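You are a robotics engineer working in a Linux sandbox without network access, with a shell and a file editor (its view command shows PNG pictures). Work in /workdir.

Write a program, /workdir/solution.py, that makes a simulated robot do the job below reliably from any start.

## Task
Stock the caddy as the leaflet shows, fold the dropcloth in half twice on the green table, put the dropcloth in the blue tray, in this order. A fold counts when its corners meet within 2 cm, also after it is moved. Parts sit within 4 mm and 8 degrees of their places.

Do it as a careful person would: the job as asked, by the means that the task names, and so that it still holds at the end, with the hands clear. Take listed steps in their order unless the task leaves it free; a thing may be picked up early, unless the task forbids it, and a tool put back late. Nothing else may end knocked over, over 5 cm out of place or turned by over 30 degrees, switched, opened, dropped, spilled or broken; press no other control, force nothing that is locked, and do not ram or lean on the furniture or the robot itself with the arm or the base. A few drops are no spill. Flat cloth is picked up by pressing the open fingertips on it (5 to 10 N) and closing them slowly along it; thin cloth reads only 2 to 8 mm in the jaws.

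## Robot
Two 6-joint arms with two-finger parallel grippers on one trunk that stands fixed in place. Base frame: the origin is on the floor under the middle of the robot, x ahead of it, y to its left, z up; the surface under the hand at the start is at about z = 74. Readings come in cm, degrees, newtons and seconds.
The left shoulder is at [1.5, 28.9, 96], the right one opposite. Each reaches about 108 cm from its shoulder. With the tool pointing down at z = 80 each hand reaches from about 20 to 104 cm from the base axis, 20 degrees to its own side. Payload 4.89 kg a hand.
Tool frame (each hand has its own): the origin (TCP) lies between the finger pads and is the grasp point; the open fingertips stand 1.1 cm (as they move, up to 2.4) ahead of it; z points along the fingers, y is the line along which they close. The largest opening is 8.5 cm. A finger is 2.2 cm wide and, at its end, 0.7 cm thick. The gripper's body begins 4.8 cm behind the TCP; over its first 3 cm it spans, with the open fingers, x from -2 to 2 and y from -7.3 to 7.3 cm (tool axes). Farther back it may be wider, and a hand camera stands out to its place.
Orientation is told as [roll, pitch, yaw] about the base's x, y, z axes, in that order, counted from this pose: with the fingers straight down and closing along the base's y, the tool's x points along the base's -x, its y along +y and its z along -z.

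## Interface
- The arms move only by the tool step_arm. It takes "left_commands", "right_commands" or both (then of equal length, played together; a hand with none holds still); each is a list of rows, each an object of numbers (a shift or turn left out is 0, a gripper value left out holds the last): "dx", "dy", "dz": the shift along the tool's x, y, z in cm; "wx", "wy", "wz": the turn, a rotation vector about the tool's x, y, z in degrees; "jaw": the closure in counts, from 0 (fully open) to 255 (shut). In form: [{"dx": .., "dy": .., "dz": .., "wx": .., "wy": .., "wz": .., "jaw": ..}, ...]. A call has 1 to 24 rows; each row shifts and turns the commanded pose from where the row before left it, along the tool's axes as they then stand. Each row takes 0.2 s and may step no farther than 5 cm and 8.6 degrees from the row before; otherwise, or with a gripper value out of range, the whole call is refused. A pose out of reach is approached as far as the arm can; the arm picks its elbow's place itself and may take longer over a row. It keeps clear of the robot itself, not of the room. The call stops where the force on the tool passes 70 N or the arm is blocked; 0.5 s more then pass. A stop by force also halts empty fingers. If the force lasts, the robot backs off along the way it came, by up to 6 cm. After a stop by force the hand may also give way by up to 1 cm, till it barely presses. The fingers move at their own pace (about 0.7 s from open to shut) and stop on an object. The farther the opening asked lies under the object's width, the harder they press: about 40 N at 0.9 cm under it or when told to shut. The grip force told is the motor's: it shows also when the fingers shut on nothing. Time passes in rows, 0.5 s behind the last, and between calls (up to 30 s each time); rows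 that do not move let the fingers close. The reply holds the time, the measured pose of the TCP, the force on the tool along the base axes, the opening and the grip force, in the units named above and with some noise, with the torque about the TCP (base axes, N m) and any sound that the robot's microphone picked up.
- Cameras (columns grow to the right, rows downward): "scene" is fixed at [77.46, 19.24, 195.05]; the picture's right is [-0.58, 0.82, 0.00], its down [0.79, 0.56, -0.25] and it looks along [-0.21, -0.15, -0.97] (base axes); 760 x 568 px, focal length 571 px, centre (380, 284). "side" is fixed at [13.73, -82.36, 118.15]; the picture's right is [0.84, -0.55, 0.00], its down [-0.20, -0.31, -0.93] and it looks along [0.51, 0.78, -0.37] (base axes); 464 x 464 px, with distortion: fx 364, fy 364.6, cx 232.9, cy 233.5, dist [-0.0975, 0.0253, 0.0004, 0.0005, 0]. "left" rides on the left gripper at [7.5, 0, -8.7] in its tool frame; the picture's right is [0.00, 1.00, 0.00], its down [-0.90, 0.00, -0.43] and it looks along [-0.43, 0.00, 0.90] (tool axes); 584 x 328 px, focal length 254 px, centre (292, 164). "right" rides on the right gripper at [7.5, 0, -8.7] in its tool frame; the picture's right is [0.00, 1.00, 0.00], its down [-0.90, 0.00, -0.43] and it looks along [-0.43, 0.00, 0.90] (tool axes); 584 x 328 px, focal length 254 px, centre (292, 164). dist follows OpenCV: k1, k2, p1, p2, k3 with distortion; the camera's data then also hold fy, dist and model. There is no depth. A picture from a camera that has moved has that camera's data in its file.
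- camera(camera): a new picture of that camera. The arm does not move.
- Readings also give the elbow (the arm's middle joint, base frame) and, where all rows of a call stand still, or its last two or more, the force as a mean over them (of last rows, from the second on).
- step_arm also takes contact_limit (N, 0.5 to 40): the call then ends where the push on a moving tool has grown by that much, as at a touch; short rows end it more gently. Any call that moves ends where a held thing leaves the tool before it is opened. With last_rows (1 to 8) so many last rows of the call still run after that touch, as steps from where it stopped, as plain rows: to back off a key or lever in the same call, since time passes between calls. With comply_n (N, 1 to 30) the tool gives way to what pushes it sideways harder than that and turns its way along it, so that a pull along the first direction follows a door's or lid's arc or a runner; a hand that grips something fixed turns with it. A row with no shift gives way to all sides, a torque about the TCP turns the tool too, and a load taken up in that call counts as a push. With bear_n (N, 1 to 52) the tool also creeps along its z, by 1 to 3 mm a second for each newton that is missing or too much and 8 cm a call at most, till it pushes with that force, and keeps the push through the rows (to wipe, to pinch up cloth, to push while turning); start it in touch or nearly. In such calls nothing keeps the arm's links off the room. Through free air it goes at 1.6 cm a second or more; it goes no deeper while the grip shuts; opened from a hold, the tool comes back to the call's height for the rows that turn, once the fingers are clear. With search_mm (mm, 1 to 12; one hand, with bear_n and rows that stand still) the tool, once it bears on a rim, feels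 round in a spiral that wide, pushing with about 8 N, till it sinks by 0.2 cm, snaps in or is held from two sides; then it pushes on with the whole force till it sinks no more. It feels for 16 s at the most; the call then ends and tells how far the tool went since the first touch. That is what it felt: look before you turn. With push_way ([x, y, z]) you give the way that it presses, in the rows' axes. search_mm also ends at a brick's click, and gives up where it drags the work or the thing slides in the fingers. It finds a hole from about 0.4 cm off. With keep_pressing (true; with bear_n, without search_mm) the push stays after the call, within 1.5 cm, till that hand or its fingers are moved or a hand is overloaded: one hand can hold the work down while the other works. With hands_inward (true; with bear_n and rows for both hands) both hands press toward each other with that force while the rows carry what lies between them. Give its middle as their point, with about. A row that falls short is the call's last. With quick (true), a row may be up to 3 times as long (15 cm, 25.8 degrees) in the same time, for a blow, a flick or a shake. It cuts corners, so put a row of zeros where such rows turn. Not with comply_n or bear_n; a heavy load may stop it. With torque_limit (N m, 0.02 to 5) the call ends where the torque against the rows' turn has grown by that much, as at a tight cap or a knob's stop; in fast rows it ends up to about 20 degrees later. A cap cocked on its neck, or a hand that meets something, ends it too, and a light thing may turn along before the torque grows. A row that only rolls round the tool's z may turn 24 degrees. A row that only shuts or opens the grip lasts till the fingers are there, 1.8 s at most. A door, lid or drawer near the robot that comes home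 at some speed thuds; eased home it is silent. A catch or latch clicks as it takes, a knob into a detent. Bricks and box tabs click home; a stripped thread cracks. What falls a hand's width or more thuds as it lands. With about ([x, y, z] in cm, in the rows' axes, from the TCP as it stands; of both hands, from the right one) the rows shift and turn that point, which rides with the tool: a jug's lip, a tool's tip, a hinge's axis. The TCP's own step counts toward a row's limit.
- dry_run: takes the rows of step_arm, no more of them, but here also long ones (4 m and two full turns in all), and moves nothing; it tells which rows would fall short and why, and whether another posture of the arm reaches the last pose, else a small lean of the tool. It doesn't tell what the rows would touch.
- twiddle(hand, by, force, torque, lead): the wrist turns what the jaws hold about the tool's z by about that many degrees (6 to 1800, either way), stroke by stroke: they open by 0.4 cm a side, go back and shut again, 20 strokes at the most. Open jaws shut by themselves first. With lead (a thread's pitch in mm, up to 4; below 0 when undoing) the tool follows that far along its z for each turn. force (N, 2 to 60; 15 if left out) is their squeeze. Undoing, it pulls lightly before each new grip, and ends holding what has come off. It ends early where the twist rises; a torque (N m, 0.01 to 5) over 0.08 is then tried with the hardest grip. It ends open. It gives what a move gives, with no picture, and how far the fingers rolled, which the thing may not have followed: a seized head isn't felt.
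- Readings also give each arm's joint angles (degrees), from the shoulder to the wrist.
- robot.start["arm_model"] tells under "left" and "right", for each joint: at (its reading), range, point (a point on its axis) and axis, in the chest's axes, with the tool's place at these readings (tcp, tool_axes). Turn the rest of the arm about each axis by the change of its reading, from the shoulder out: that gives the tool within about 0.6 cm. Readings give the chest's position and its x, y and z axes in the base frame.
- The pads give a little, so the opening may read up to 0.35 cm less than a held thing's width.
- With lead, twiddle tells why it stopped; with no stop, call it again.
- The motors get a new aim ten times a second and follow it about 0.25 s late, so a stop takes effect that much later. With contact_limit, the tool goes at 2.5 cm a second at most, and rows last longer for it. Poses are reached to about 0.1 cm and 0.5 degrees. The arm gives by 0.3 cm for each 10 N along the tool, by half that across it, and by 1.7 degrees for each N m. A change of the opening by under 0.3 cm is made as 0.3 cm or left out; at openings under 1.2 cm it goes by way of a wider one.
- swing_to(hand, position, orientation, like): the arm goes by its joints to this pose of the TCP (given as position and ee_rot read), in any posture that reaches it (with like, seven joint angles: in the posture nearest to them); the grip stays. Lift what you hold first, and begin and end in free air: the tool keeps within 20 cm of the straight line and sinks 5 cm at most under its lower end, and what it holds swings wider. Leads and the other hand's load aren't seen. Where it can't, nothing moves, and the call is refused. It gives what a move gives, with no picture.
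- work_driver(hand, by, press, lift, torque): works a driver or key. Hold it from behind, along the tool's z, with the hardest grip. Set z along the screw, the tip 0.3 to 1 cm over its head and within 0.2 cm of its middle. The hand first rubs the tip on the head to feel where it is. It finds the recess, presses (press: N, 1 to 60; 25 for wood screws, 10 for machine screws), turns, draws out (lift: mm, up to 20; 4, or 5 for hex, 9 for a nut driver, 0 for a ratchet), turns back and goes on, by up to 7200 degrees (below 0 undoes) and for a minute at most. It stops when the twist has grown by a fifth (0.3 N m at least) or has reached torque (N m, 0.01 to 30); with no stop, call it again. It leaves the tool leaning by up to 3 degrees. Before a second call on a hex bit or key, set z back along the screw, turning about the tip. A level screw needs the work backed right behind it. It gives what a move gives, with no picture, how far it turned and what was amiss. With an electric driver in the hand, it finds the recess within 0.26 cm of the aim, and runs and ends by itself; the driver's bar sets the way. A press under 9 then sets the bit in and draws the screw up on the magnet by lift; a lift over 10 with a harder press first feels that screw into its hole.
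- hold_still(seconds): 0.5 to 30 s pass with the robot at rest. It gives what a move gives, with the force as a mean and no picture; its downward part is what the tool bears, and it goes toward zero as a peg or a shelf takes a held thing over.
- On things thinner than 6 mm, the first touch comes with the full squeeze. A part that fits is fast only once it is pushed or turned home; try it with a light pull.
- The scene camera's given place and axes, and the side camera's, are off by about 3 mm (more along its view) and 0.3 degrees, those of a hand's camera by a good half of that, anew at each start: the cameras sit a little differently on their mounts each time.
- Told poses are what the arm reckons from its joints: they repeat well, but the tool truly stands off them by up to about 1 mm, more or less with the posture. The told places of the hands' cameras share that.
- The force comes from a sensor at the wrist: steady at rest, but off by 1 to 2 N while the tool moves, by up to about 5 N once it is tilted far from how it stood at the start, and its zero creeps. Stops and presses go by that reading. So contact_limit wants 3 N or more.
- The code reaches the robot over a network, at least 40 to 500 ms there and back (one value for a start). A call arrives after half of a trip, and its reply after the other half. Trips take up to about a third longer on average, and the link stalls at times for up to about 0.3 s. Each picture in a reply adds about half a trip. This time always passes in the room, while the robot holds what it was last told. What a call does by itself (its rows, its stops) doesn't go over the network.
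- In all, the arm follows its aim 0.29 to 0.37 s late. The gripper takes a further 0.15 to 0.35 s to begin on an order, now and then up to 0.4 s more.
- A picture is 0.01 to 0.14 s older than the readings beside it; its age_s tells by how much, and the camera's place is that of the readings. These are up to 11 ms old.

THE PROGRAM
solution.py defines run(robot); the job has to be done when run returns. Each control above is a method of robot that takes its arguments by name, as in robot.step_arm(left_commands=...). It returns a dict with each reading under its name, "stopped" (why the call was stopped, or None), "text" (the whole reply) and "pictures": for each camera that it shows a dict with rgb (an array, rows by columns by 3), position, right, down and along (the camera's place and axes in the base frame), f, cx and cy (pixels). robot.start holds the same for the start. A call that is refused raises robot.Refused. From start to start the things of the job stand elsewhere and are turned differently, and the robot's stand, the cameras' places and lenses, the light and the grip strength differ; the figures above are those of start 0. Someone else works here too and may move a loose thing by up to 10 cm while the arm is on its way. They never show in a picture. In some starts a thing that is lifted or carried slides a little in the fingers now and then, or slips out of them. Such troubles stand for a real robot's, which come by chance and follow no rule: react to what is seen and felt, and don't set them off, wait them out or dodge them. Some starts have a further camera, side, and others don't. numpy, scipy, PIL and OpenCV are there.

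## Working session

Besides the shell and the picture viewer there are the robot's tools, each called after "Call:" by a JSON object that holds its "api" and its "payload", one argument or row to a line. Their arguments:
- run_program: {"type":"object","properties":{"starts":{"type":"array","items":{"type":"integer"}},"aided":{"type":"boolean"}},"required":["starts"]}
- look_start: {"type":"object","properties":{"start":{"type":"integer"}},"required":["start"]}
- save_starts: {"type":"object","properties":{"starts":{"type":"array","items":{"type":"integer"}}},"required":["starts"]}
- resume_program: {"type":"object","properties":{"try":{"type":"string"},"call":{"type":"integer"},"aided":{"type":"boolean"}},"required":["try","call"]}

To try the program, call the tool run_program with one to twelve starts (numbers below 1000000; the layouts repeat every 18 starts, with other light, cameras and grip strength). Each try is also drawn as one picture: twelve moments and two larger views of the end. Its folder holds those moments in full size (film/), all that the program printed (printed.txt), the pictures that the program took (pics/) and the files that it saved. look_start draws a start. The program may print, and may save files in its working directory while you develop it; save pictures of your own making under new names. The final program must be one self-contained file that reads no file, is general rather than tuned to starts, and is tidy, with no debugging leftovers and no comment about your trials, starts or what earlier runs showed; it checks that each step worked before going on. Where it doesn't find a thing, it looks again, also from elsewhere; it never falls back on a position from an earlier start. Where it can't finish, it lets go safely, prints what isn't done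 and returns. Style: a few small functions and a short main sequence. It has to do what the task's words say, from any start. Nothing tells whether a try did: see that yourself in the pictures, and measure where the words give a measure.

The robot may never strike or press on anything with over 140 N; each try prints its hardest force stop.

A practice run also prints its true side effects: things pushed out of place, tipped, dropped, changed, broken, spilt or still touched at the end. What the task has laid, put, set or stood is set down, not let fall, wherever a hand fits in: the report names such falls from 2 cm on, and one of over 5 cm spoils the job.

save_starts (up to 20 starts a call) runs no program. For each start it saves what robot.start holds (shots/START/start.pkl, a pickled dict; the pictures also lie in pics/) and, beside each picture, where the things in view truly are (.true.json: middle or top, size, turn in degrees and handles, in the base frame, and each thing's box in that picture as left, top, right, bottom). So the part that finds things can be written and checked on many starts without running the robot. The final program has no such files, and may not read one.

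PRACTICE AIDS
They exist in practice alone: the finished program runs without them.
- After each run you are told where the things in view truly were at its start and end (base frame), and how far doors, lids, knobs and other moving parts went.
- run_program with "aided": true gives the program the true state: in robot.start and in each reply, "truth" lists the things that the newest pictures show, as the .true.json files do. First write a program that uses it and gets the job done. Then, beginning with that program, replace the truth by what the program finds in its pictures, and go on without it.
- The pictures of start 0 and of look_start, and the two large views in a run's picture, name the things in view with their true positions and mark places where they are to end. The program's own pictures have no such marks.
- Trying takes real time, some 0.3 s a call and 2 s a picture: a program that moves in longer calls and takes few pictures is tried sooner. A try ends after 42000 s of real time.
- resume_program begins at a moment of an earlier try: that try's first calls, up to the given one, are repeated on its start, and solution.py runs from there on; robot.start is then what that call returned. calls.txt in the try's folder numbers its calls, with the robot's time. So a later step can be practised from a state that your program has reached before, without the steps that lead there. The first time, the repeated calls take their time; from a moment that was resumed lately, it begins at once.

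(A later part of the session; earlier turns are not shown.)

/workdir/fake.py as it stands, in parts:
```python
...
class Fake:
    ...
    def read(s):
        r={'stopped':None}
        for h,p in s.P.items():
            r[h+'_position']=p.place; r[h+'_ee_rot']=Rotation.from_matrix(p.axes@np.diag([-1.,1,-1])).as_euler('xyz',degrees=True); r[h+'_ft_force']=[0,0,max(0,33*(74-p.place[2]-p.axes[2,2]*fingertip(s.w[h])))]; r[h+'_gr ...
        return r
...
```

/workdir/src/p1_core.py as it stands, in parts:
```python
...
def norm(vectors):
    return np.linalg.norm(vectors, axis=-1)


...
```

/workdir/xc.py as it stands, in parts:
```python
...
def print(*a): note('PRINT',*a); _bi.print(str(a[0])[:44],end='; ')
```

View /workdir/v/a.png

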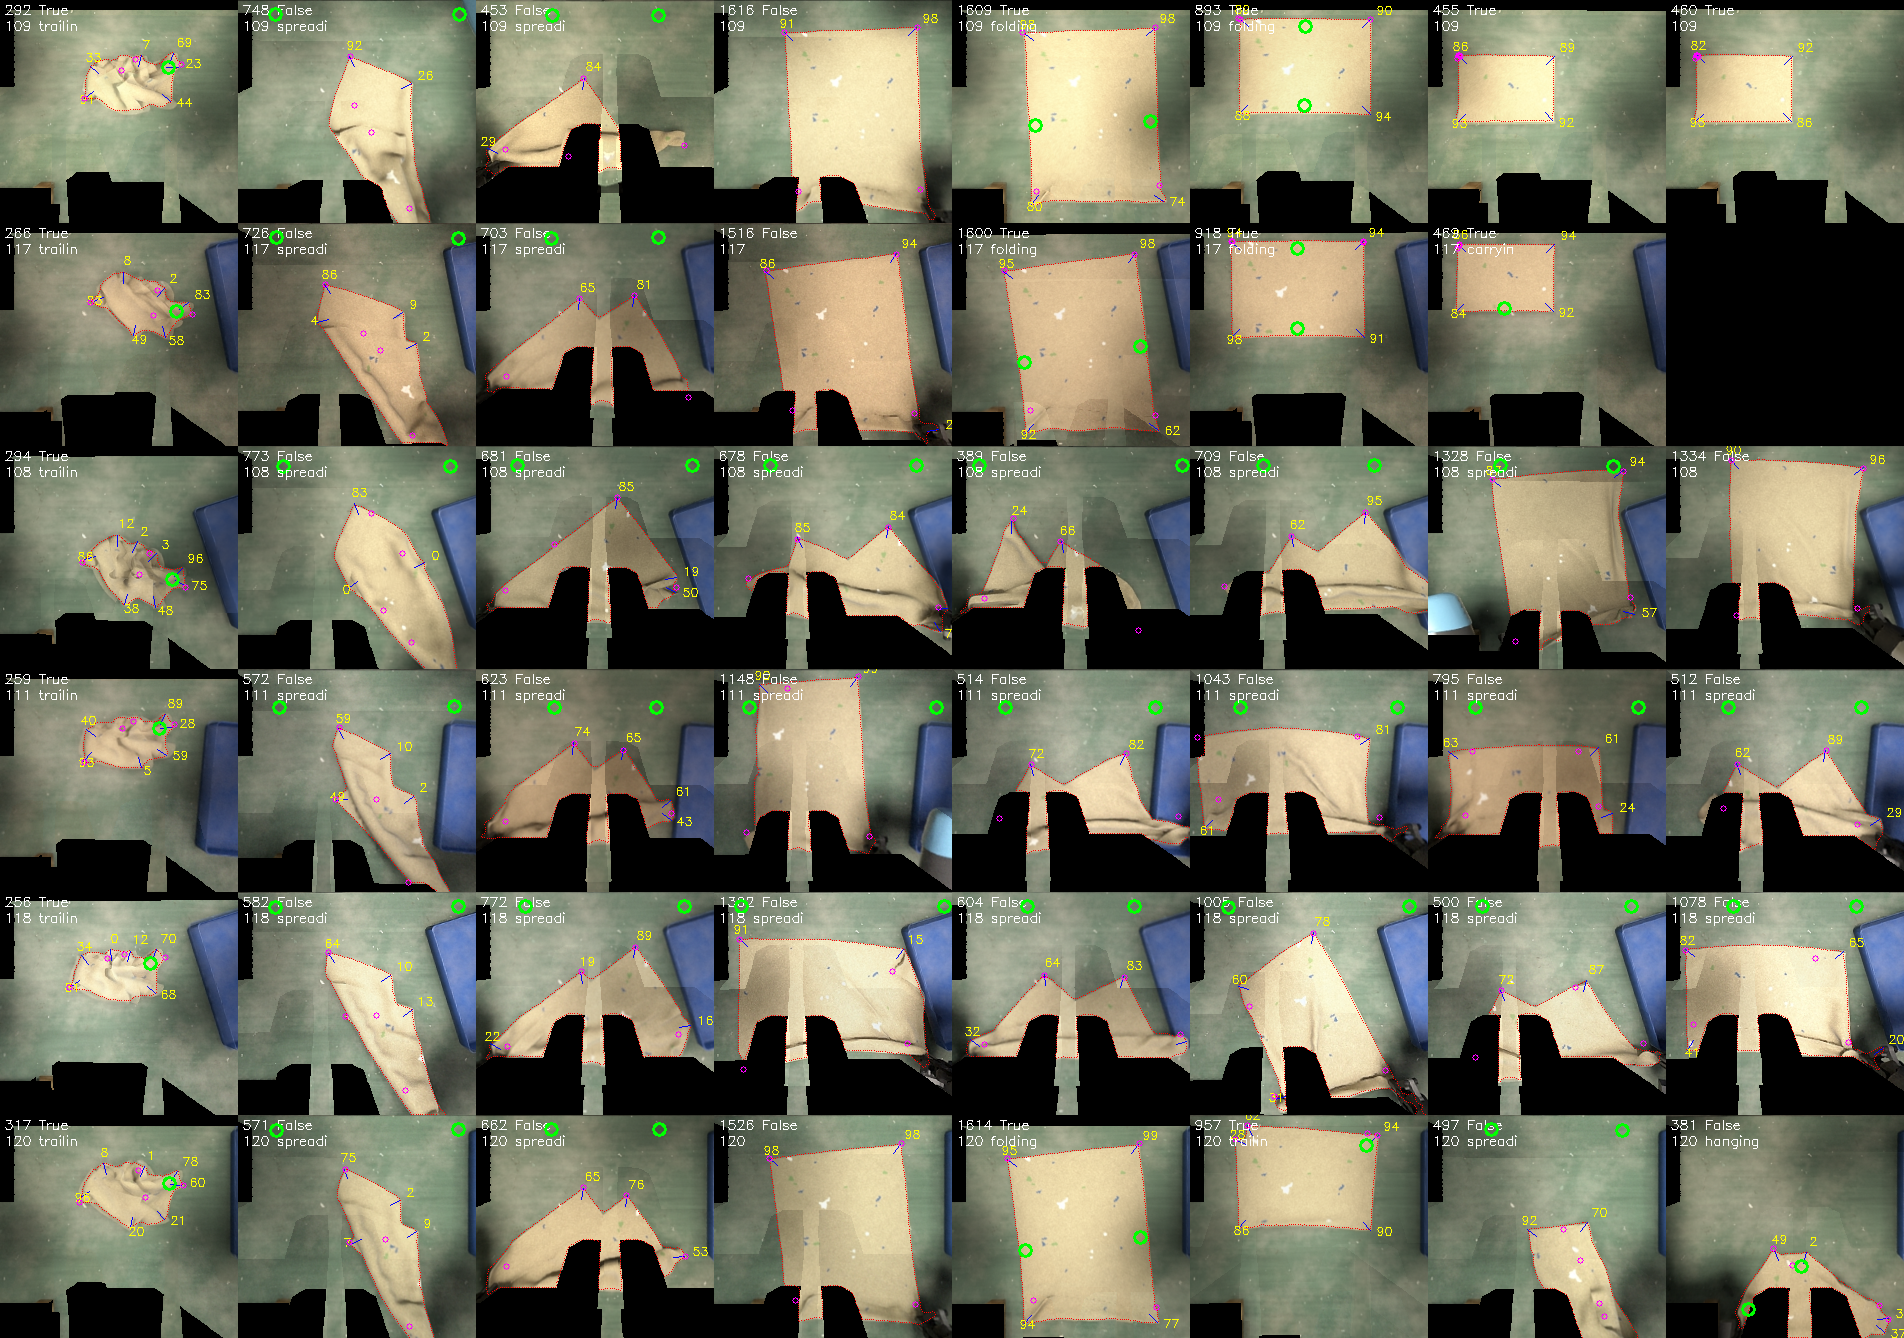

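```bash
cd /workdir && cat > t52.py <<'E'
import re,sys,numpy as np
run=sys.argv[1]
def arrs(l): return [np.array(list(map(float,m.split()))) for m in re.findall(r'\[([^\]]*)\]',l)]
def cl(l): return np.array([list(map(float,m.split())) for m in re.findall(r'\(([-\d. ]+)\)',l)[:4]])
for s in sys.argv[2:]:
    L=open(f'runs/{run}_start{s}/log.txt').read().split('\n'); print('==',s); row=''; c=None; sn=0
    for i,l in enumerate(L):
        if l.startswith('  snap'): sn=l.split()[1]
        if l.startswith('CLOTH seen'): c=cl(l); op=l.split('))')[1].split()[0]; row+=' open %s'%op; print(row); row=''
        if l.startswith('PINCH') and c is not None:
            m=re.match(r'PINCH \(\((\w) \[([^\]]*)\] (\S+) (\S+)',l); xy=np.array(list(map(float,m.group(2).split()))); d=np.linalg.norm(c[:,:2]-xy,axis=1)
            row+='%s c%d(%.1f,next %.0f) yaw%4.0f w%s'%(m.group(1),d.argmin(),d.min(),np.sort(d)[1],float(m.group(3)),m.group(4))
        if l.startswith('TAUT'): row+=' taut %s/%s'%tuple(l.split()[1:3])
        if l.startswith('CLOTH taut') or l.startswith('CLOTH shaken'): row+=' %s#%s z%s'%(l.split()[1][0],sn,np.round(cl(l)[:,2]-74).astype(int).tolist())
        if l.startswith('RELEASE'): row+=' rel '+''.join(re.findall(r'\((\w) \[',l))
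        if l.startswith('PRINT'): row+=' !'+l[6:50]
        if l.startswith('STATE'): row+=l.strip()+' '
    print(row)
E
python3 t52.py 026 109 117 108 111 118 120
```

```text
== 109
 open 0.17
STATE 0 False l c3(3.7,next 9) yaw  70 w0.40 open 0.34
r c1(4.1,next 9) yaw -67 w0.23 taut 50.03/2.90 t#51 z[42, 40, 20, 40] s#52 z[42, 40, 21, 40] rel l open 0.39
l c2(4.0,next 18) yaw 124 w0.23 taut 28.75/2.90 t#55 z[2, 48, 49, 4] rel r open 0.89
 rel l open 0.90
STATE 0 True l c2(17.5,next 25) yaw  92 w0.29 rel lr open 0.51
STATE 1 True ERR1 0.71 l c1(29.0,next 29) yaw  -0 w0.56 rel lr open 0.26
STATE 2 True ERR2 0.99  !dropcloth: there is no room to handle the cl open 0.26
STATE 2 True ERR2 0.99  !dropcloth: there is no room to handle the cl open 0.26
STATE 2 True ERR2 0.99  !dropcloth: there is no room to handle the cl open 0.26
STATE 2 True ERR2 0.99  !dropcloth: there is no room to handle the cl open 0.26
STATE 2 True ERR2 0.99  !dropcloth: there is no room to handle the cl open 0.26
STATE 2 True ERR2 0.99  !dropcloth: there is no room to handle the cl open 0.26
STATE 2 True ERR2 0.99  !dropcloth: there is no room to handle the cl open 0.26
STATE 2 True ERR2 0.99  !dropcloth: there is no room to handle the cl open 0.26
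STATE 2 True ERR2 0.99  !dropcloth: there is no room to handle the cl open 0.26
STATE 2 True ERR2 0.99  !dropcloth: there is no room to handle the cl open 0.26
STATE 2 True ERR2 0.99  !dropcloth: there is no room to handle the cl open 0.26
STATE 2 True ERR2 0.99  !dropcloth: there is no room to handle the cl open 0.26
STATE 2 True ERR2 0.99  !dropcloth: there is no room to handle the cl open 0.26
STATE 2 True ERR2 0.99  !dropcloth: there is no room to handle the cl open 0.26
STATE 2 True ERR2 0.99  !dropcloth: there is no room to handle the cl open 0.26
STATE 2 True ERR2 0.99  !dropcloth: there is no room to handle the cl open 0.26
STATE 2 True ERR2 0.99  !dropcloth: there is no room to handle the cl open 0.26
STATE 2 True ERR2 0.99  !dropcloth: there is no room to handle the cl open 0.26
STATE 2 True ERR2 0.99  !dropcloth: there is no room to handle the cl open 0.26
STATE 2 True ERR2 0.99  !dropcloth: there is no room to handle the cl open 0.26
STATE 2 True ERR2 0.99  !dropcloth: there is no room to handle the cl
== 117
 open 0.16
STATE 0 False l c3(4.4,next 6) yaw  35 w0.47 open 0.34
r c1(4.0,next 13) yaw -60 w0.23 taut 49.17/1.80 t#52 z[17, 41, 19, 41] s#53 z[19, 41, 21, 41] rel l open 0.52
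l c2(4.0,next 15) yaw 129 w0.23 taut 28.89/2.40 t#56 z[6, 49, 49, 4] rel r open 0.86
 rel l open 0.88
STATE 0 True l c2(19.2,next 25) yaw  98 w0.23 rel lr open 0.51
STATE 1 True ERR1 0.93 l c3(29.3,next 29) yaw   0 w0.51 rel lr open 0.26
STATE 2 True ERR2 1.42 l c0(20.6,next 21) yaw -91 w0.39 rel l
== 108
 open 0.18
STATE 0 False l c3(4.0,next 9) yaw  47 w0.24 open 0.33
r c1(3.6,next 15) yaw -71 w0.32 taut 45.16/3.15 t#51 z[17, 44, 27, 34] s#52 z[18, 44, 21, 33] rel l open 0.51
l c3(4.5,next 25) yaw  11 w0.32 taut 47.34/2.15 t#55 z[22, 44, 17, 46] s#56 z[21, 44, 17, 46] rel r open 0.44
r c2(3.8,next 17) yaw -64 w0.24 taut 39.23/1.70 t#59 z[34, 26, 48, 54] s#60 z[34, 22, 48, 54] rel l open 0.38
l c0(4.2,next 17) yaw 104 w0.20 taut 55.00/2.55 t#63 z[48, 26, 48, 24] s#64 z[48, 28, 48, 25] rel r open 0.47
r c3(4.1,next 18) yaw  37 w0.24 taut 29.94/0.90 t#67 z[48, 8, 4, 48] rel l open 0.78
l c0(2.0,next 31) yaw 104 w0.28 taut 30.54/2.15 t#70 z[51, 8, 4, 48] rel r open 0.77
 rel l open 0.78
STATE 0 True l c0(12.9,next 25) yaw  86 w0.24 rel lr open 0.51
STATE 1 False ERR1 1.10 l c0(22.6,next 23) yaw -47 w0.32 open 0.23
r c2(3.7,next 4) yaw -87 w0.36 taut 34.82/2.55 t#86 z[34, 38, 49, 48] s#87 z[34, 38, 49, 48] rel l open 0.29

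== 111
 !tape roll: the fingers did not get hold of i !tape roll: stopped in row 9 (right hand): th open 0.15
STATE 0 False l c3(4.2,next 7) yaw  69 w0.43 open 0.27
r c1(4.4,next 15) yaw -64 w0.24 taut 47.30/2.80 t#64 z[20, 40, 20, 40] s#65 z[22, 40, 20, 40] rel l open 0.42
l c2(3.8,next 13) yaw 127 w0.24 taut 27.54/2.25 t#68 z[7, 48, 49, 4] rel r open 0.71
r c0(4.8,next 24) yaw -43 w0.51 taut 50.68/2.50 t#71 z[40, 17, 42, 25] s#72 z[40, 17, 42, 26] rel r open 0.43
r c3(4.1,next 14) yaw -77 w0.24 taut 40.44/2.70 t#75 z[14, 14, 42, 40] s#76 z[14, 18, 42, 40] rel r open 0.66
r c3(5.1,next 22) yaw  48 w0.35 taut 42.91/5.50 t#79 z[23, 16, 42, 41] s#80 z[24, 20, 42, 41] rel l open 0.56
l c1(3.1,next 13) yaw  44 w0.32 taut 44.26/3.20 t#83 z[24, 38, 15, 42] s#84 z[23, 38, 15, 41] rel r open 0.41
r c0(3.9,next 9) yaw -72 w0.24 taut 35.83/2.35 t#87 z[49, 46, 22, 21] s#88 z[49, 46, 25, 23] rel l open 0.62
l c3(3.6,next 25) yaw  -6 w0.24 taut 25.97/3.10 t#91 z[49, 8, 5, 48] rel r open 0.65
r c1(4.8,next 24) yaw -36 w0.35 taut 49.27/2.85 t#94 z[16, 40, 25, 42] s#95 z[15, 40, 25, 42] rel r open 0.44

== 118
 open 0.15
STATE 0 False l c3(4.2,next 7) yaw  66 w0.24 open 0.28
r c1(4.4,next 14) yaw -58 w0.24 taut 49.23/1.80 t#52 z[16, 40, 20, 37] s#53 z[20, 40, 20, 37] rel l open 0.54
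l c0(4.0,next 14) yaw  80 w0.24 taut 43.07/1.60 t#56 z[40, 40, 14, 14] s#57 z[40, 40, 14, 14] rel r open 0.81
r c2(3.9,next 32) yaw -45 w0.24 taut 55.00/2.45 t#60 z[40, 18, 40, 18] s#61 z[40, 20, 40, 20] rel l open 0.44
l c1(3.6,next 20) yaw 137 w0.24 taut 28.89/1.60 t#64 z[5, 48, 48, 11] rel r open 0.63
r c3(4.6,next 22) yaw -18 w0.64 taut 48.79/2.35 t#67 z[25, 40, 18, 40] s#68 z[25, 40, 17, 40] rel r open 0.44
r c0(3.9,next 16) yaw -69 w0.24 taut 40.16/2.15 t#71 z[41, 40, 14, 13] s#72 z[41, 40, 16, 13] rel r open 0.67
r c2(4.1,next 23) yaw   5 w0.24 taut 33.39/1.80 t#75 z[20, 48, 41, 14] rel l open 0.47
l c3(3.8,next 10) yaw -12 w0.24 taut 33.14/1.85 t#78 z[20, 20, 51, 49] rel r open 0.59

== 120
 open 0.19
STATE 0 False l c3(3.9,next 7) yaw  56 w1.00 open 0.27
r c1(3.7,next 16) yaw -70 w0.24 taut 49.17/2.90 t#52 z[19, 41, 19, 41] s#53 z[23, 41, 23, 41] rel l open 0.45
l c2(4.1,next 11) yaw 126 w0.24 taut 29.01/2.30 t#56 z[6, 49, 48, 4] rel r open 0.86
 rel l open 0.88
STATE 0 True l c2(19.4,next 25) yaw  96 w0.24 rel lr open 0.54
STATE 1 False ERR1 5.04 l c3(3.1,next 4) yaw  41 w0.28 open 0.24
r c0(7.0,next 13) yaw -39 w0.32 taut 35.47/2.70 t#76 z[35, 31, 49, 50] s#77 z[35, 31, 49, 50] rel l open 0.33
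l c1(2.5,next 9) yaw-107 w0.32 taut 18.81/11.60 t#80 z[51, 51, 27, 30] s#81 z[50, 51, 27, 29] !dropcloth: there is no room to handle the cl rel lr open 0.24
STATE 0 False l c3(5.6,next 14) yaw -35 w0.32 open 0.37
r c1(4.0,next 10) yaw -51 w0.24 taut 53.33/2.55 t#86 z[26, 41, 14, 43] s#87 z[26, 41, 19, 43] rel l open 0.61
l c2(4.1,next 24) yaw 141 w0.24 taut 30.91/2.95 t#90 z[7, 49, 49, 4] rel r open 0.84
 rel l open 0.86
STATE 0 True l c2(18.5,next 25) yaw 100 w0.24 rel lr open 0.53
STATE 1 False ERR1 4.86 
```

```bash
cd /workdir && for s in 108 117 123; do grep ">" runs/026_start$s/log.txt | tail -1 | cut -c1-140; done; ls -l --time-style=full-iso runs/026_start123/log.txt; python3 t52.py 026 121 122 123 124 110 114; python3 t32.py 026 1-9 0.27 121 122 123 124 110 114
```

```text
  > look_down l 5 [49.05, 14.68, 117.61] [0.0, 15.1, 0.4] F [0.8, 0.8, 1.2] w 1.52 0.1 t 861.0 8279 
  > look_down l 4 [62.54, 42.51, 108.51] [0.1, 15.2, -0.2] F [0.1, -0.3, -1.0] w 1.52 0.0 t 587.6 4683 
  > look_down r 5 [44.66, -13.12, 117.47] [-0.2, 14.8, 0.1] F [0.7, -0.4, 0.9] w 1.52 0.0 t 829.7 7902 
-rw-r--r-- 1 agent agent 60579 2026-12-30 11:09:49.959828303 +0000 runs/026_start123/log.txt
== 121
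 open 0.16
STATE 0 False l c3(4.4,next 9) yaw  10 w0.32 open 0.31
r c1(3.6,next 22) yaw -51 w0.28 taut 49.71/2.55 t#53 z[17, 41, 20, 41] s#54 z[17, 41, 22, 41] rel l open 0.49
l c0(4.1,next 18) yaw  64 w0.24 taut 41.63/4.20 t#57 z[40, 41, 12, 13] s#58 z[40, 41, 13, 15] rel r open 0.71
r c3(3.8,next 23) yaw  -5 w0.24 taut 29.09/1.00 t#61 z[48, 12, 5, 48] rel l open 0.63
l c1(7.7,next 21) yaw  35 w0.32 taut 47.24/2.20 t#64 z[16, 38, 27, 42] s#65 z[21, 37, 28, 42] rel l open 0.46
l c2(4.1,next 12) yaw  66 w0.20 taut 42.15/1.25 t#68 z[14, 13, 42, 41] s#69 z[15, 13, 42, 41] rel l open 0.68
l c0(4.5,next 22) yaw  -7 w0.24 taut 33.07/1.50 t#72 z[44, 13, 21, 49] rel r open 0.49
r c2(10.2,next 17) yaw -29 w0.44 taut 37.81/2.30 t#75 z[52, 38, 42, 22] s#76 z[51, 38, 42, 28] rel r open 0.40
r c2(3.8,next 12) yaw  -4 w0.32 taut 43.37/2.30 t#79 z[39, 30, 42, 17] s#80 z[38, 29, 42, 20] rel r open 0.36
r c3(3.1,next 16) yaw  65 w0.36 taut 24.90/2.20 t#83 z[52, 28, 12, 48] s#84 z[53, 31, 15, 48] rel l open 0.37

== 122
 open 0.18
STATE 0 False l c3(4.2,next 5) yaw  64 w0.41 open 0.30
r c1(4.2,next 15) yaw -62 w0.22 taut 50.68/3.35 t#52 z[17, 41, 21, 42] s#53 z[18, 41, 21, 43] rel l open 0.49
l c3(4.4,next 23) yaw  -0 w0.33 taut 53.03/2.90 t#56 z[23, 41, 19, 40] s#57 z[24, 41, 19, 40] rel r open 0.50
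r c2(3.8,next 23) yaw -76 w0.22 taut 39.61/2.80 t#60 z[36, 21, 48, 48] s#61 z[36, 22, 48, 48] rel l open 0.35
l c1(4.2,next 19) yaw 104 w0.33 taut 24.00/2.90 t#64 z[6, 49, 48, 12] s#65 z[6, 49, 48, 12] rel r open 0.57
r c3(8.1,next 20) yaw -35 w0.22 taut 47.14/3.15 t#68 z[27, 41, 28, 34] s#69 z[27, 41, 28, 34] rel l open 0.36
 !dropcloth: there is no room to handle the cl rel r open 0.24
STATE 0 False l c1(3.6,next 6) yaw 127 w0.59 open 0.25

== 123
 open 0.18
STATE 0 False l c3(4.4,next 9) yaw  73 w0.28 open 0.33
r c1(3.8,next 17) yaw -45 w0.25 taut 48.85/2.95 t#51 z[16, 41, 21, 34] s#52 z[17, 41, 23, 34] rel l open 0.63
l c0(3.9,next 20) yaw  78 w0.25 taut 42.53/8.70 t#55 z[41, 41, 14, 13] s#56 z[41, 41, 15, 14] rel r open 0.74
r c3(4.2,next 24) yaw   3 w0.25 taut 27.09/1.30 t#59 z[49, 11, 4, 48] rel l open 0.61
l c1(7.4,next 20) yaw  46 w0.35 taut 47.75/2.75 t#62 z[16, 37, 27, 41] s#63 z[15, 37, 27, 41] rel l open 0.45
l c2(4.2,next 11) yaw  73 w0.20 taut 39.60/2.80 t#66 z[13, 14, 42, 41] s#67 z[15, 15, 42, 41] rel l open 0.69
l c0(1.4,next 23) yaw   1 w0.25 taut 32.71/2.30 t#70 z[46, 9, 18, 49] rel r open 0.51
r c1(4.0,next 10) yaw-114 w0.25 taut 37.18/4.35 t#73 z[43, 42, 14, 14] s#74 z[43, 42, 15, 16] rel r open 0.61
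r c3(3.9,next 18) yaw  -0 w0.25 taut 31.70/3.00 t#77 z[52, 24, 14, 42] rel l open 0.46
l c2(3.8,next 11) yaw -19 w0.25 taut 35.97/3.00 t#80 z[19, 20, 50, 50] rel r open 0.66
r c1(4.1,next 25) yaw   4 w0.25 taut 27.48/2.60 t#83 z[4, 49, 50, 6] rel l rel r open 0.77
STATE 0 False l c3(3.4,next 27) yaw  50 w0.25 open 0.35

== 124
 !sample pot: stopped in row 8 (right hand): t open 0.18
STATE 0 False l c3(4.3,next 7) yaw -32 w0.24 open 0.27
r c1(1.6,next 10) yaw -71 w0.24 taut 46.14/2.65 t#60 z[24, 46, 28, 43] s#61 z[23, 46, 28, 44] rel l open 0.56
l c3(4.4,next 32) yaw -18 w0.24 taut 52.52/2.50 t#64 z[21, 38, 17, 40] s#65 z[23, 38, 22, 40] rel r open 0.54
r c2(4.0,next 13) yaw -81 w0.24 taut 41.33/2.70 t#68 z[34, 12, 40, 40] s#69 z[34, 18, 40, 40] rel l open 0.38
l c1(3.7,next 18) yaw -10 w0.24 taut 29.06/2.00 t#72 z[4, 48, 48, 10] rel r open 0.67
r c3(6.3,next 22) yaw -33 w0.48 taut 49.97/3.05 t#75 z[26, 41, 17, 37] s#76 z[26, 41, 17, 37] rel r open 0.46
r c2(4.1,next 23) yaw  22 w0.27 taut 30.76/1.40 t#79 z[13, 49, 49, 4] rel l open 0.56
l c3(3.9,next 11) yaw 123 w0.24 taut 43.09/1.40 t#82 z[12, 13, 42, 41] s#83 z[12, 16, 42, 41] rel l open 0.72
l c1(2.0,next 22) yaw   2 w0.27 taut 30.64/1.25 t#86 z[7, 45, 50, 14] rel r open 0.54
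r c0(4.2,next 14) yaw-107 w0.24 taut 37.95/8.55 t#89 z[41, 45, 13, 12] s#90 z[41, 45, 15, 12] rel r open 0.62

== 110
 open 0.17
STATE 0 False l c3(4.4,next 8) yaw  40 w0.32 open 0.31
 !dropcloth: there is no room to handle the cl rel l open 0.25
STATE 0 False l c3(2.3,next 10) yaw  -8 w0.40 open 0.26
 !dropcloth: there is no room to handle the cl rel l open 0.22
STATE 0 False l c0(4.6,next 7) yaw  -7 w0.21 open 0.32
 !dropcloth: there is no room to handle the cl rel l open 0.23
STATE 0 False l c0(4.5,next 10) yaw -21 w0.57 open 0.27
 !dropcloth: there is no room to handle the cl rel l open 0.20
STATE 0 False l c2(3.6,next 7) yaw  90 w0.53 open 0.33
 !dropcloth: there is no room to handle the cl rel l open 0.25
STATE 0 False l c2(9.4,next 10) yaw  15 w0.44 open 0.26
 !dropcloth: there is no room to handle the cl rel l open 0.15
STATE 0 False l c1(3.9,next 4) yaw 110 w0.53 open 0.21
 !dropcloth: there is no room to handle the cl rel l open 0.15
STATE 0 False l c3(0.6,next 10) yaw  36 w0.27 open 0.26

== 114
 open 0.17
STATE 0 False l c3(4.4,next 8) yaw  49 w0.36 open 0.28
 !dropcloth: there is no room to handle the cl rel l open 0.24
STATE 0 False l c3(4.2,next 11) yaw-149 w0.31 open 0.20
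 !dropcloth: there is no room to handle the cl rel l open 0.19
STATE 0 False l c2(4.2,next 4) yaw  28 w0.23 open 0.26
 !dropcloth: there is no room to handle the cl rel l open 0.20
STATE 0 False l c0(8.9,next 12) yaw  31 w0.23 open 0.28
 !dropcloth: there is no room to handle the cl rel l open 0.20
STATE 0 False l c0(4.7,next 9) yaw  22 w0.44 open 0.34
 !dropcloth: there is no room to handle the cl rel l open 0.20
STATE 0 False l c3(6.8,next 8) yaw -10 w0.44 open 0.17
 !dropcloth: there is no room to handle the cl rel l open 0.15
STATE 0 False l c3(1.2,next 2) yaw  43 w0.36 open 0.20
 !dropcloth: there is no room to handle the cl rel l open 0.23
STATE 0 False l c2(4.6,next 5) yaw  46 w0.23 open 0.31
 !dropcloth: there is no room to handle the cl rel l open 0.25
STATE 0 False l c3(3.9,next 13) yaw  70 w0.23 open 0.45
 !dropcloth: there is no room to handle the cl rel l open 0.19
STATE 0 False l c2(3.5,next 6) yaw  59 w0.39 open 0.18
```

View /workdir/v/a.png

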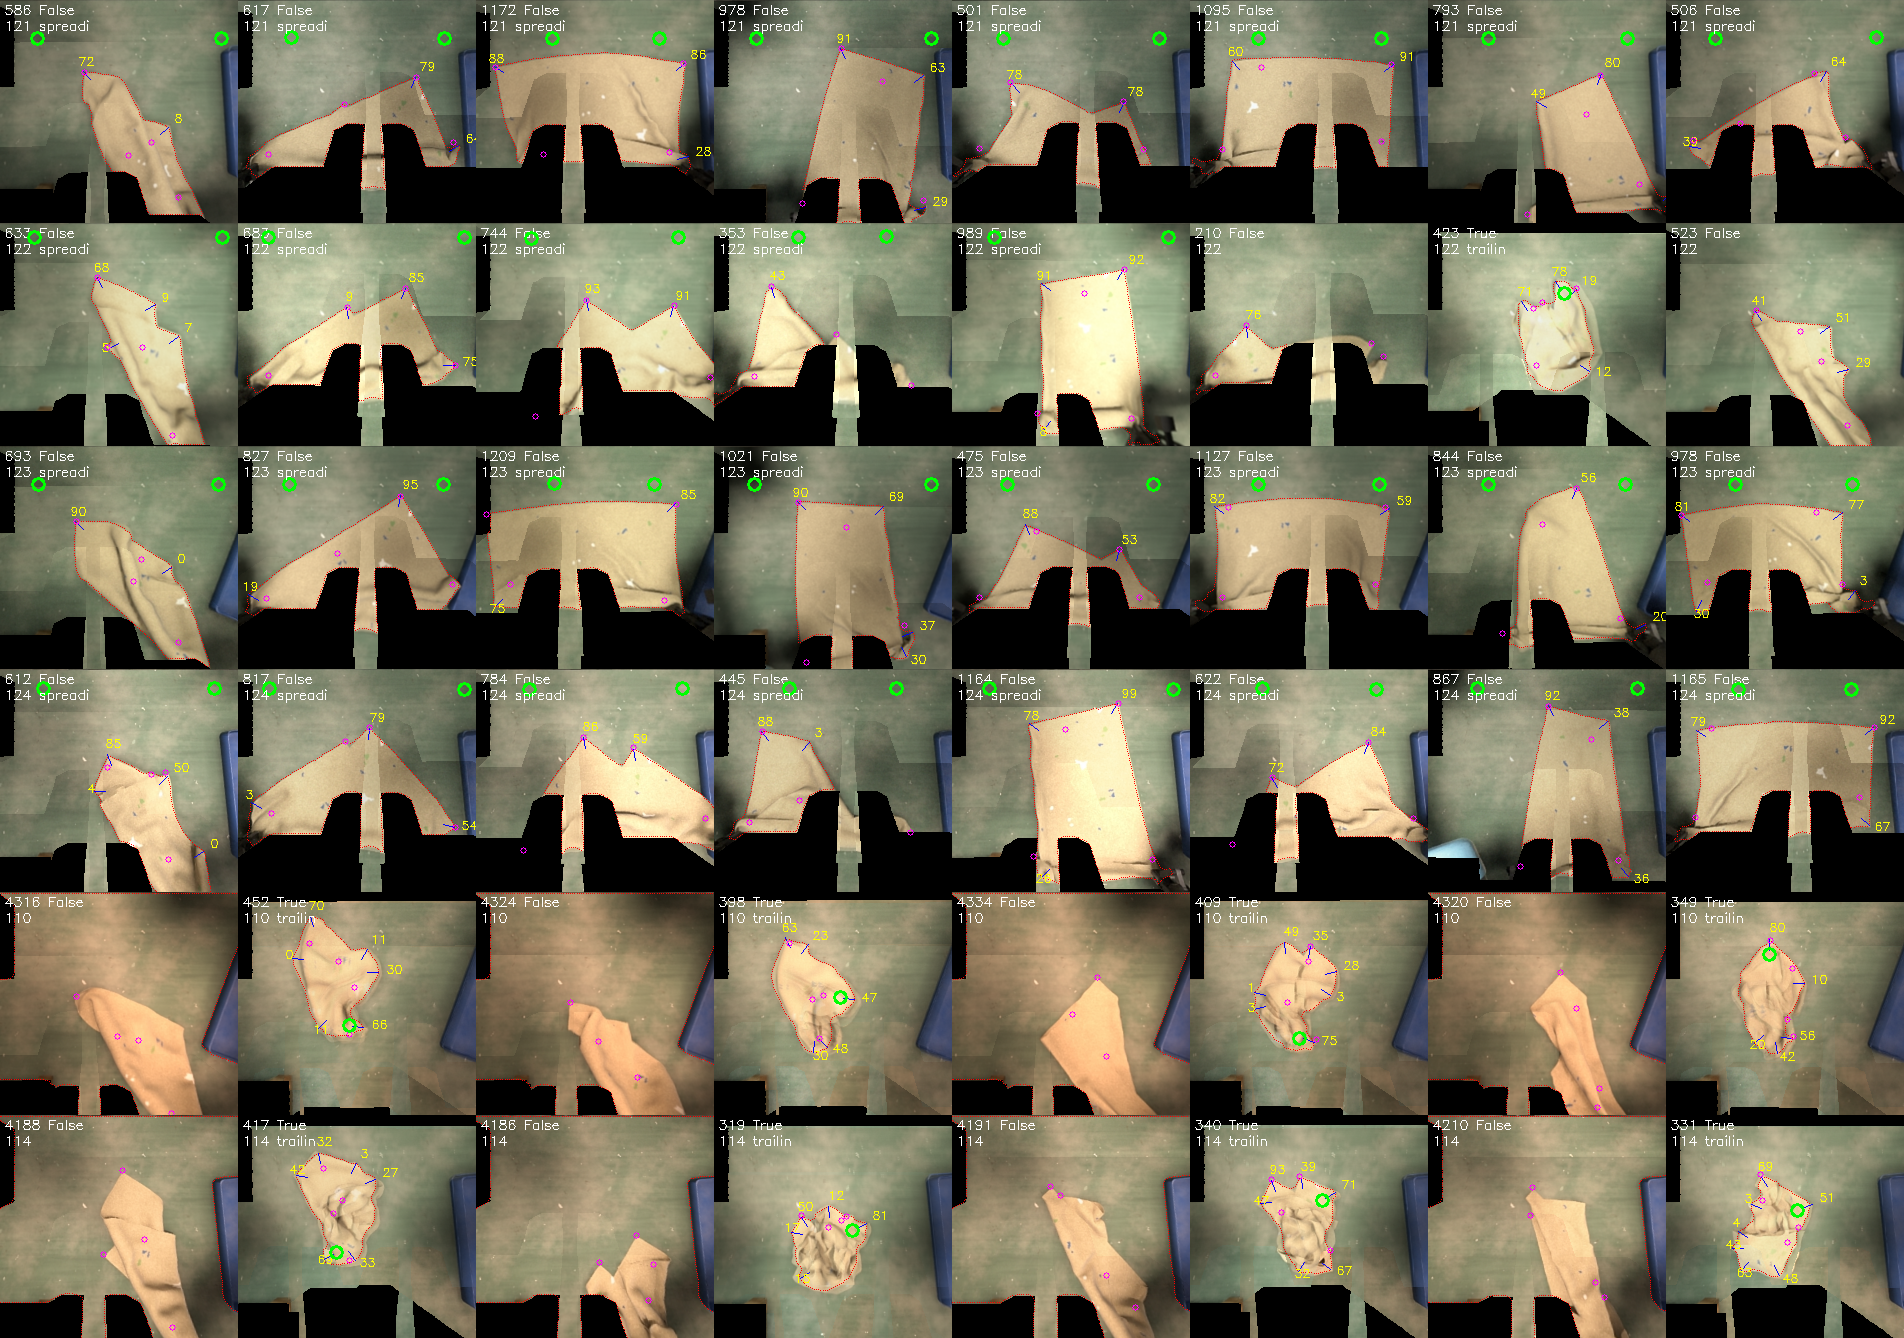

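```bash
cd /workdir
cat > t53.py <<'E'
import re,sys,numpy as np
np.set_printoptions(precision=1,suppress=True,linewidth=200)
def cl(l): return np.array([list(map(float,m.split())) for m in re.findall(r'\(([-\d. ]+)\)',l)[:4]])
for s in sys.argv[2:]:
    L=open(f'runs/{sys.argv[1]}_start{s}/log.txt').read().split('\n'); hang=None
    for l in L:
        if l.startswith('CLOTH taut'): hang=cl(l)
        if l.startswith('PLAN spreading'): P=np.array([list(map(float,m.split())) for m in re.findall(r'\[([^\]]*)\]',l)]); 
        if l.startswith('CLOTH seen') and hang is not None:
            c=cl(l); top=np.sort(np.argsort(-hang[:,2])[:2])
            if top[1]-top[0]==2:
                low=[k for k in range(4) if k not in top]; x=P[-2:,0].mean()
                print(s,'held',top,'start x %.0f'%P[2:4,0].mean(),*['| c%d hang dx %.1f z %.0f -> back %.0f y %.0f z %.1f'%(k,hang[k,0]-hang[top,0].mean(),hang[k,2]-74,x-c[k,0],c[k,1]-P[-2:,1].mean(),c[k,2]-74) for k in low])
            hang=None
E
python3 t53.py 026 108 109 111 117 118 120 121 122 123 124; grep -A3 -E "^(FOLD|hem|STATE [01])" runs/026_start120/log.txt runs/026_start108/log.txt | grep -E "FOLD|hem|STATE|PLAN fold" | cut -c1-250; grep -E "CLOTH (over|pinched|hung|seen)|PINCH|PLAN fold" runs/026_start120/log.txt | sed -n 8,16p | cut -c1-230
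```

```text
runs/026_start120/log.txt:STATE 0 False 
runs/026_start120/log.txt:hem [48.56 12.41] [ 52.45 -22.96] (44.87 34.55)
runs/026_start120/log.txt:hem [48.68 12.33] [ 52.56 -22.91] (48.25 44.38)
runs/026_start120/log.txt:STATE 0 True 
runs/026_start120/log.txt-PLAN folding_plans ([73.75 13.08] [ 77.19 -18.19]) 0 31.86 ([ 32.59   8.97 103.97] [ 32.59 -22.88 103.97]) ([70.64  8.97 77.44] [ 70.64 -22.88  77.44])
runs/026_start120/log.txt:FOLD 1 [25.31 26.94] [38.48 35.61] 2.71
runs/026_start120/log.txt:STATE 1 False ERR1 5.04
runs/026_start120/log.txt:STATE 0 False 
runs/026_start120/log.txt:hem [48.11 12.28] [ 54.1  -23.17] (45.52 32.67)
runs/026_start120/log.txt:hem [48.13 12.23] [ 54.24 -23.15] (47.63 42.89)
runs/026_start120/log.txt:STATE 0 True 
runs/026_start120/log.txt-PLAN folding_plans ([73.11 14.52] [ 78.53 -16.92]) 0 32.30 ([ 32.59   9.2  103.97] [ 32.59 -23.11 103.97]) ([70.64  9.2  77.44] [ 70.64 -23.11  77.44])
runs/026_start120/log.txt:FOLD 1 [26.79 25.32] [38.05 35.61] 2.41
runs/026_start120/log.txt:STATE 1 False ERR1 4.86
runs/026_start108/log.txt:STATE 0 False 
runs/026_start108/log.txt:hem [37.23 34.93] [39.63 -0.7 ] (16.67 36.81)
runs/026_start108/log.txt:hem [36.48 35.35] [34.26 -0.41] (39.43 33.10)
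runs/026_start108/log.txt:hem [36.65 35.22] [34.38 -0.34] (36.08 42.23)
runs/026_start108/log.txt:STATE 0 True 
runs/026_start108/log.txt-PLAN folding_plans ([61.47 31.63] [59.46  0.07]) 0 32.03 ([ 22.97  25.34 104.09] [ 22.49  -6.21 103.97]) ([63.04 25.82 77.44] [63.04 -6.21 77.44])
runs/026_start108/log.txt:FOLD 1 [25.41 25.42] [36.6 34.9] 0.55
runs/026_start108/log.txt:STATE 1 False ERR1 1.10
CLOTH seen ((52.40 -22.90 74.10) (90.70 -15.90 74.20) (92.70 17.20 74.20) (48.40 12.70 74.10)) 0.88 77.40 sides [38.93 33.16 44.53 35.82] diag [56.85 51.06]
PLAN folding_plans ([73.75 13.08] [ 77.19 -18.19]) 0 31.86 ([ 32.59   8.97 103.97] [ 32.59 -22.88 103.97]) ([70.64  8.97 77.44] [ 70.64 -22.88  77.44])
CLOTH over ((52.40 -22.90 74.10) (90.70 -15.90 74.20) (92.70 17.20 74.20) (48.40 12.70 74.10)) 0.88 77.40 sides [38.93 33.16 44.53 35.82] diag [56.85 51.06]
CLOTH pinched ((55.30 -23.30 74.10) (89.10 -15.70 74.20) (89.60 17.80 74.20) (50.10 12.10 74.10)) 0.81 78.10 sides [34.64 33.5  39.91 35.78] diag [53.53 47.89]
PINCH ((l [73.75 13.08] 96.27 0.24 29.20) (r [ 77.19 -18.19] -83.73 0.24 11.20)) 
CLOTH hung ((32.10 -25.60 78.60) (34.90 -21.30 75.70) (33.40 12.60 77.60) (31.60 10.10 77.40)) 0.06 103.20 sides [ 5.89 33.99  3.09 35.72] diag [38.24 31.62]
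CLOTH seen ((47.20 -25.60 74.10) (43.40 -22.30 74.40) (46.00 12.80 74.10) (45.70 10.10 74.30)) 0.54 75.70 sides [ 5.04 35.2   2.72 35.73] diag [38.42 32.48]
PINCH ((l [48.75  9.8 ] 40.51 0.28 28.80)) 
CLOTH seen ((71.60 -1.20 74.60) (80.00 3.20 74.10) (94.90 9.70 90.60) (91.60 8.30 90.30)) 0.24 93.20 sides [ 9.5  23.16  3.6  27.14] diag [30.29 20.57]Traceback (most recent call last):
  File "/workdir/t53.py", line 8, in <module>
    if l.startswith('PLAN spreading'): P=np.array([list(map(float,m.split())) for m in re.findall(r'\[([^\]]*)\]',l)]);
                                         ~~~~~~~~^^^^^^^^^^^^^^^^^^^^^^^^^^^^^^^^^^^^^^^^^^^^^^^^^^^^^^^^^^^^^^^^^^^^^
ValueError: setting an array element with a sequence. The requested array has an inhomogeneous shape after 1 dimensions. The detected shape was (6,) + inhomogeneous part.
```

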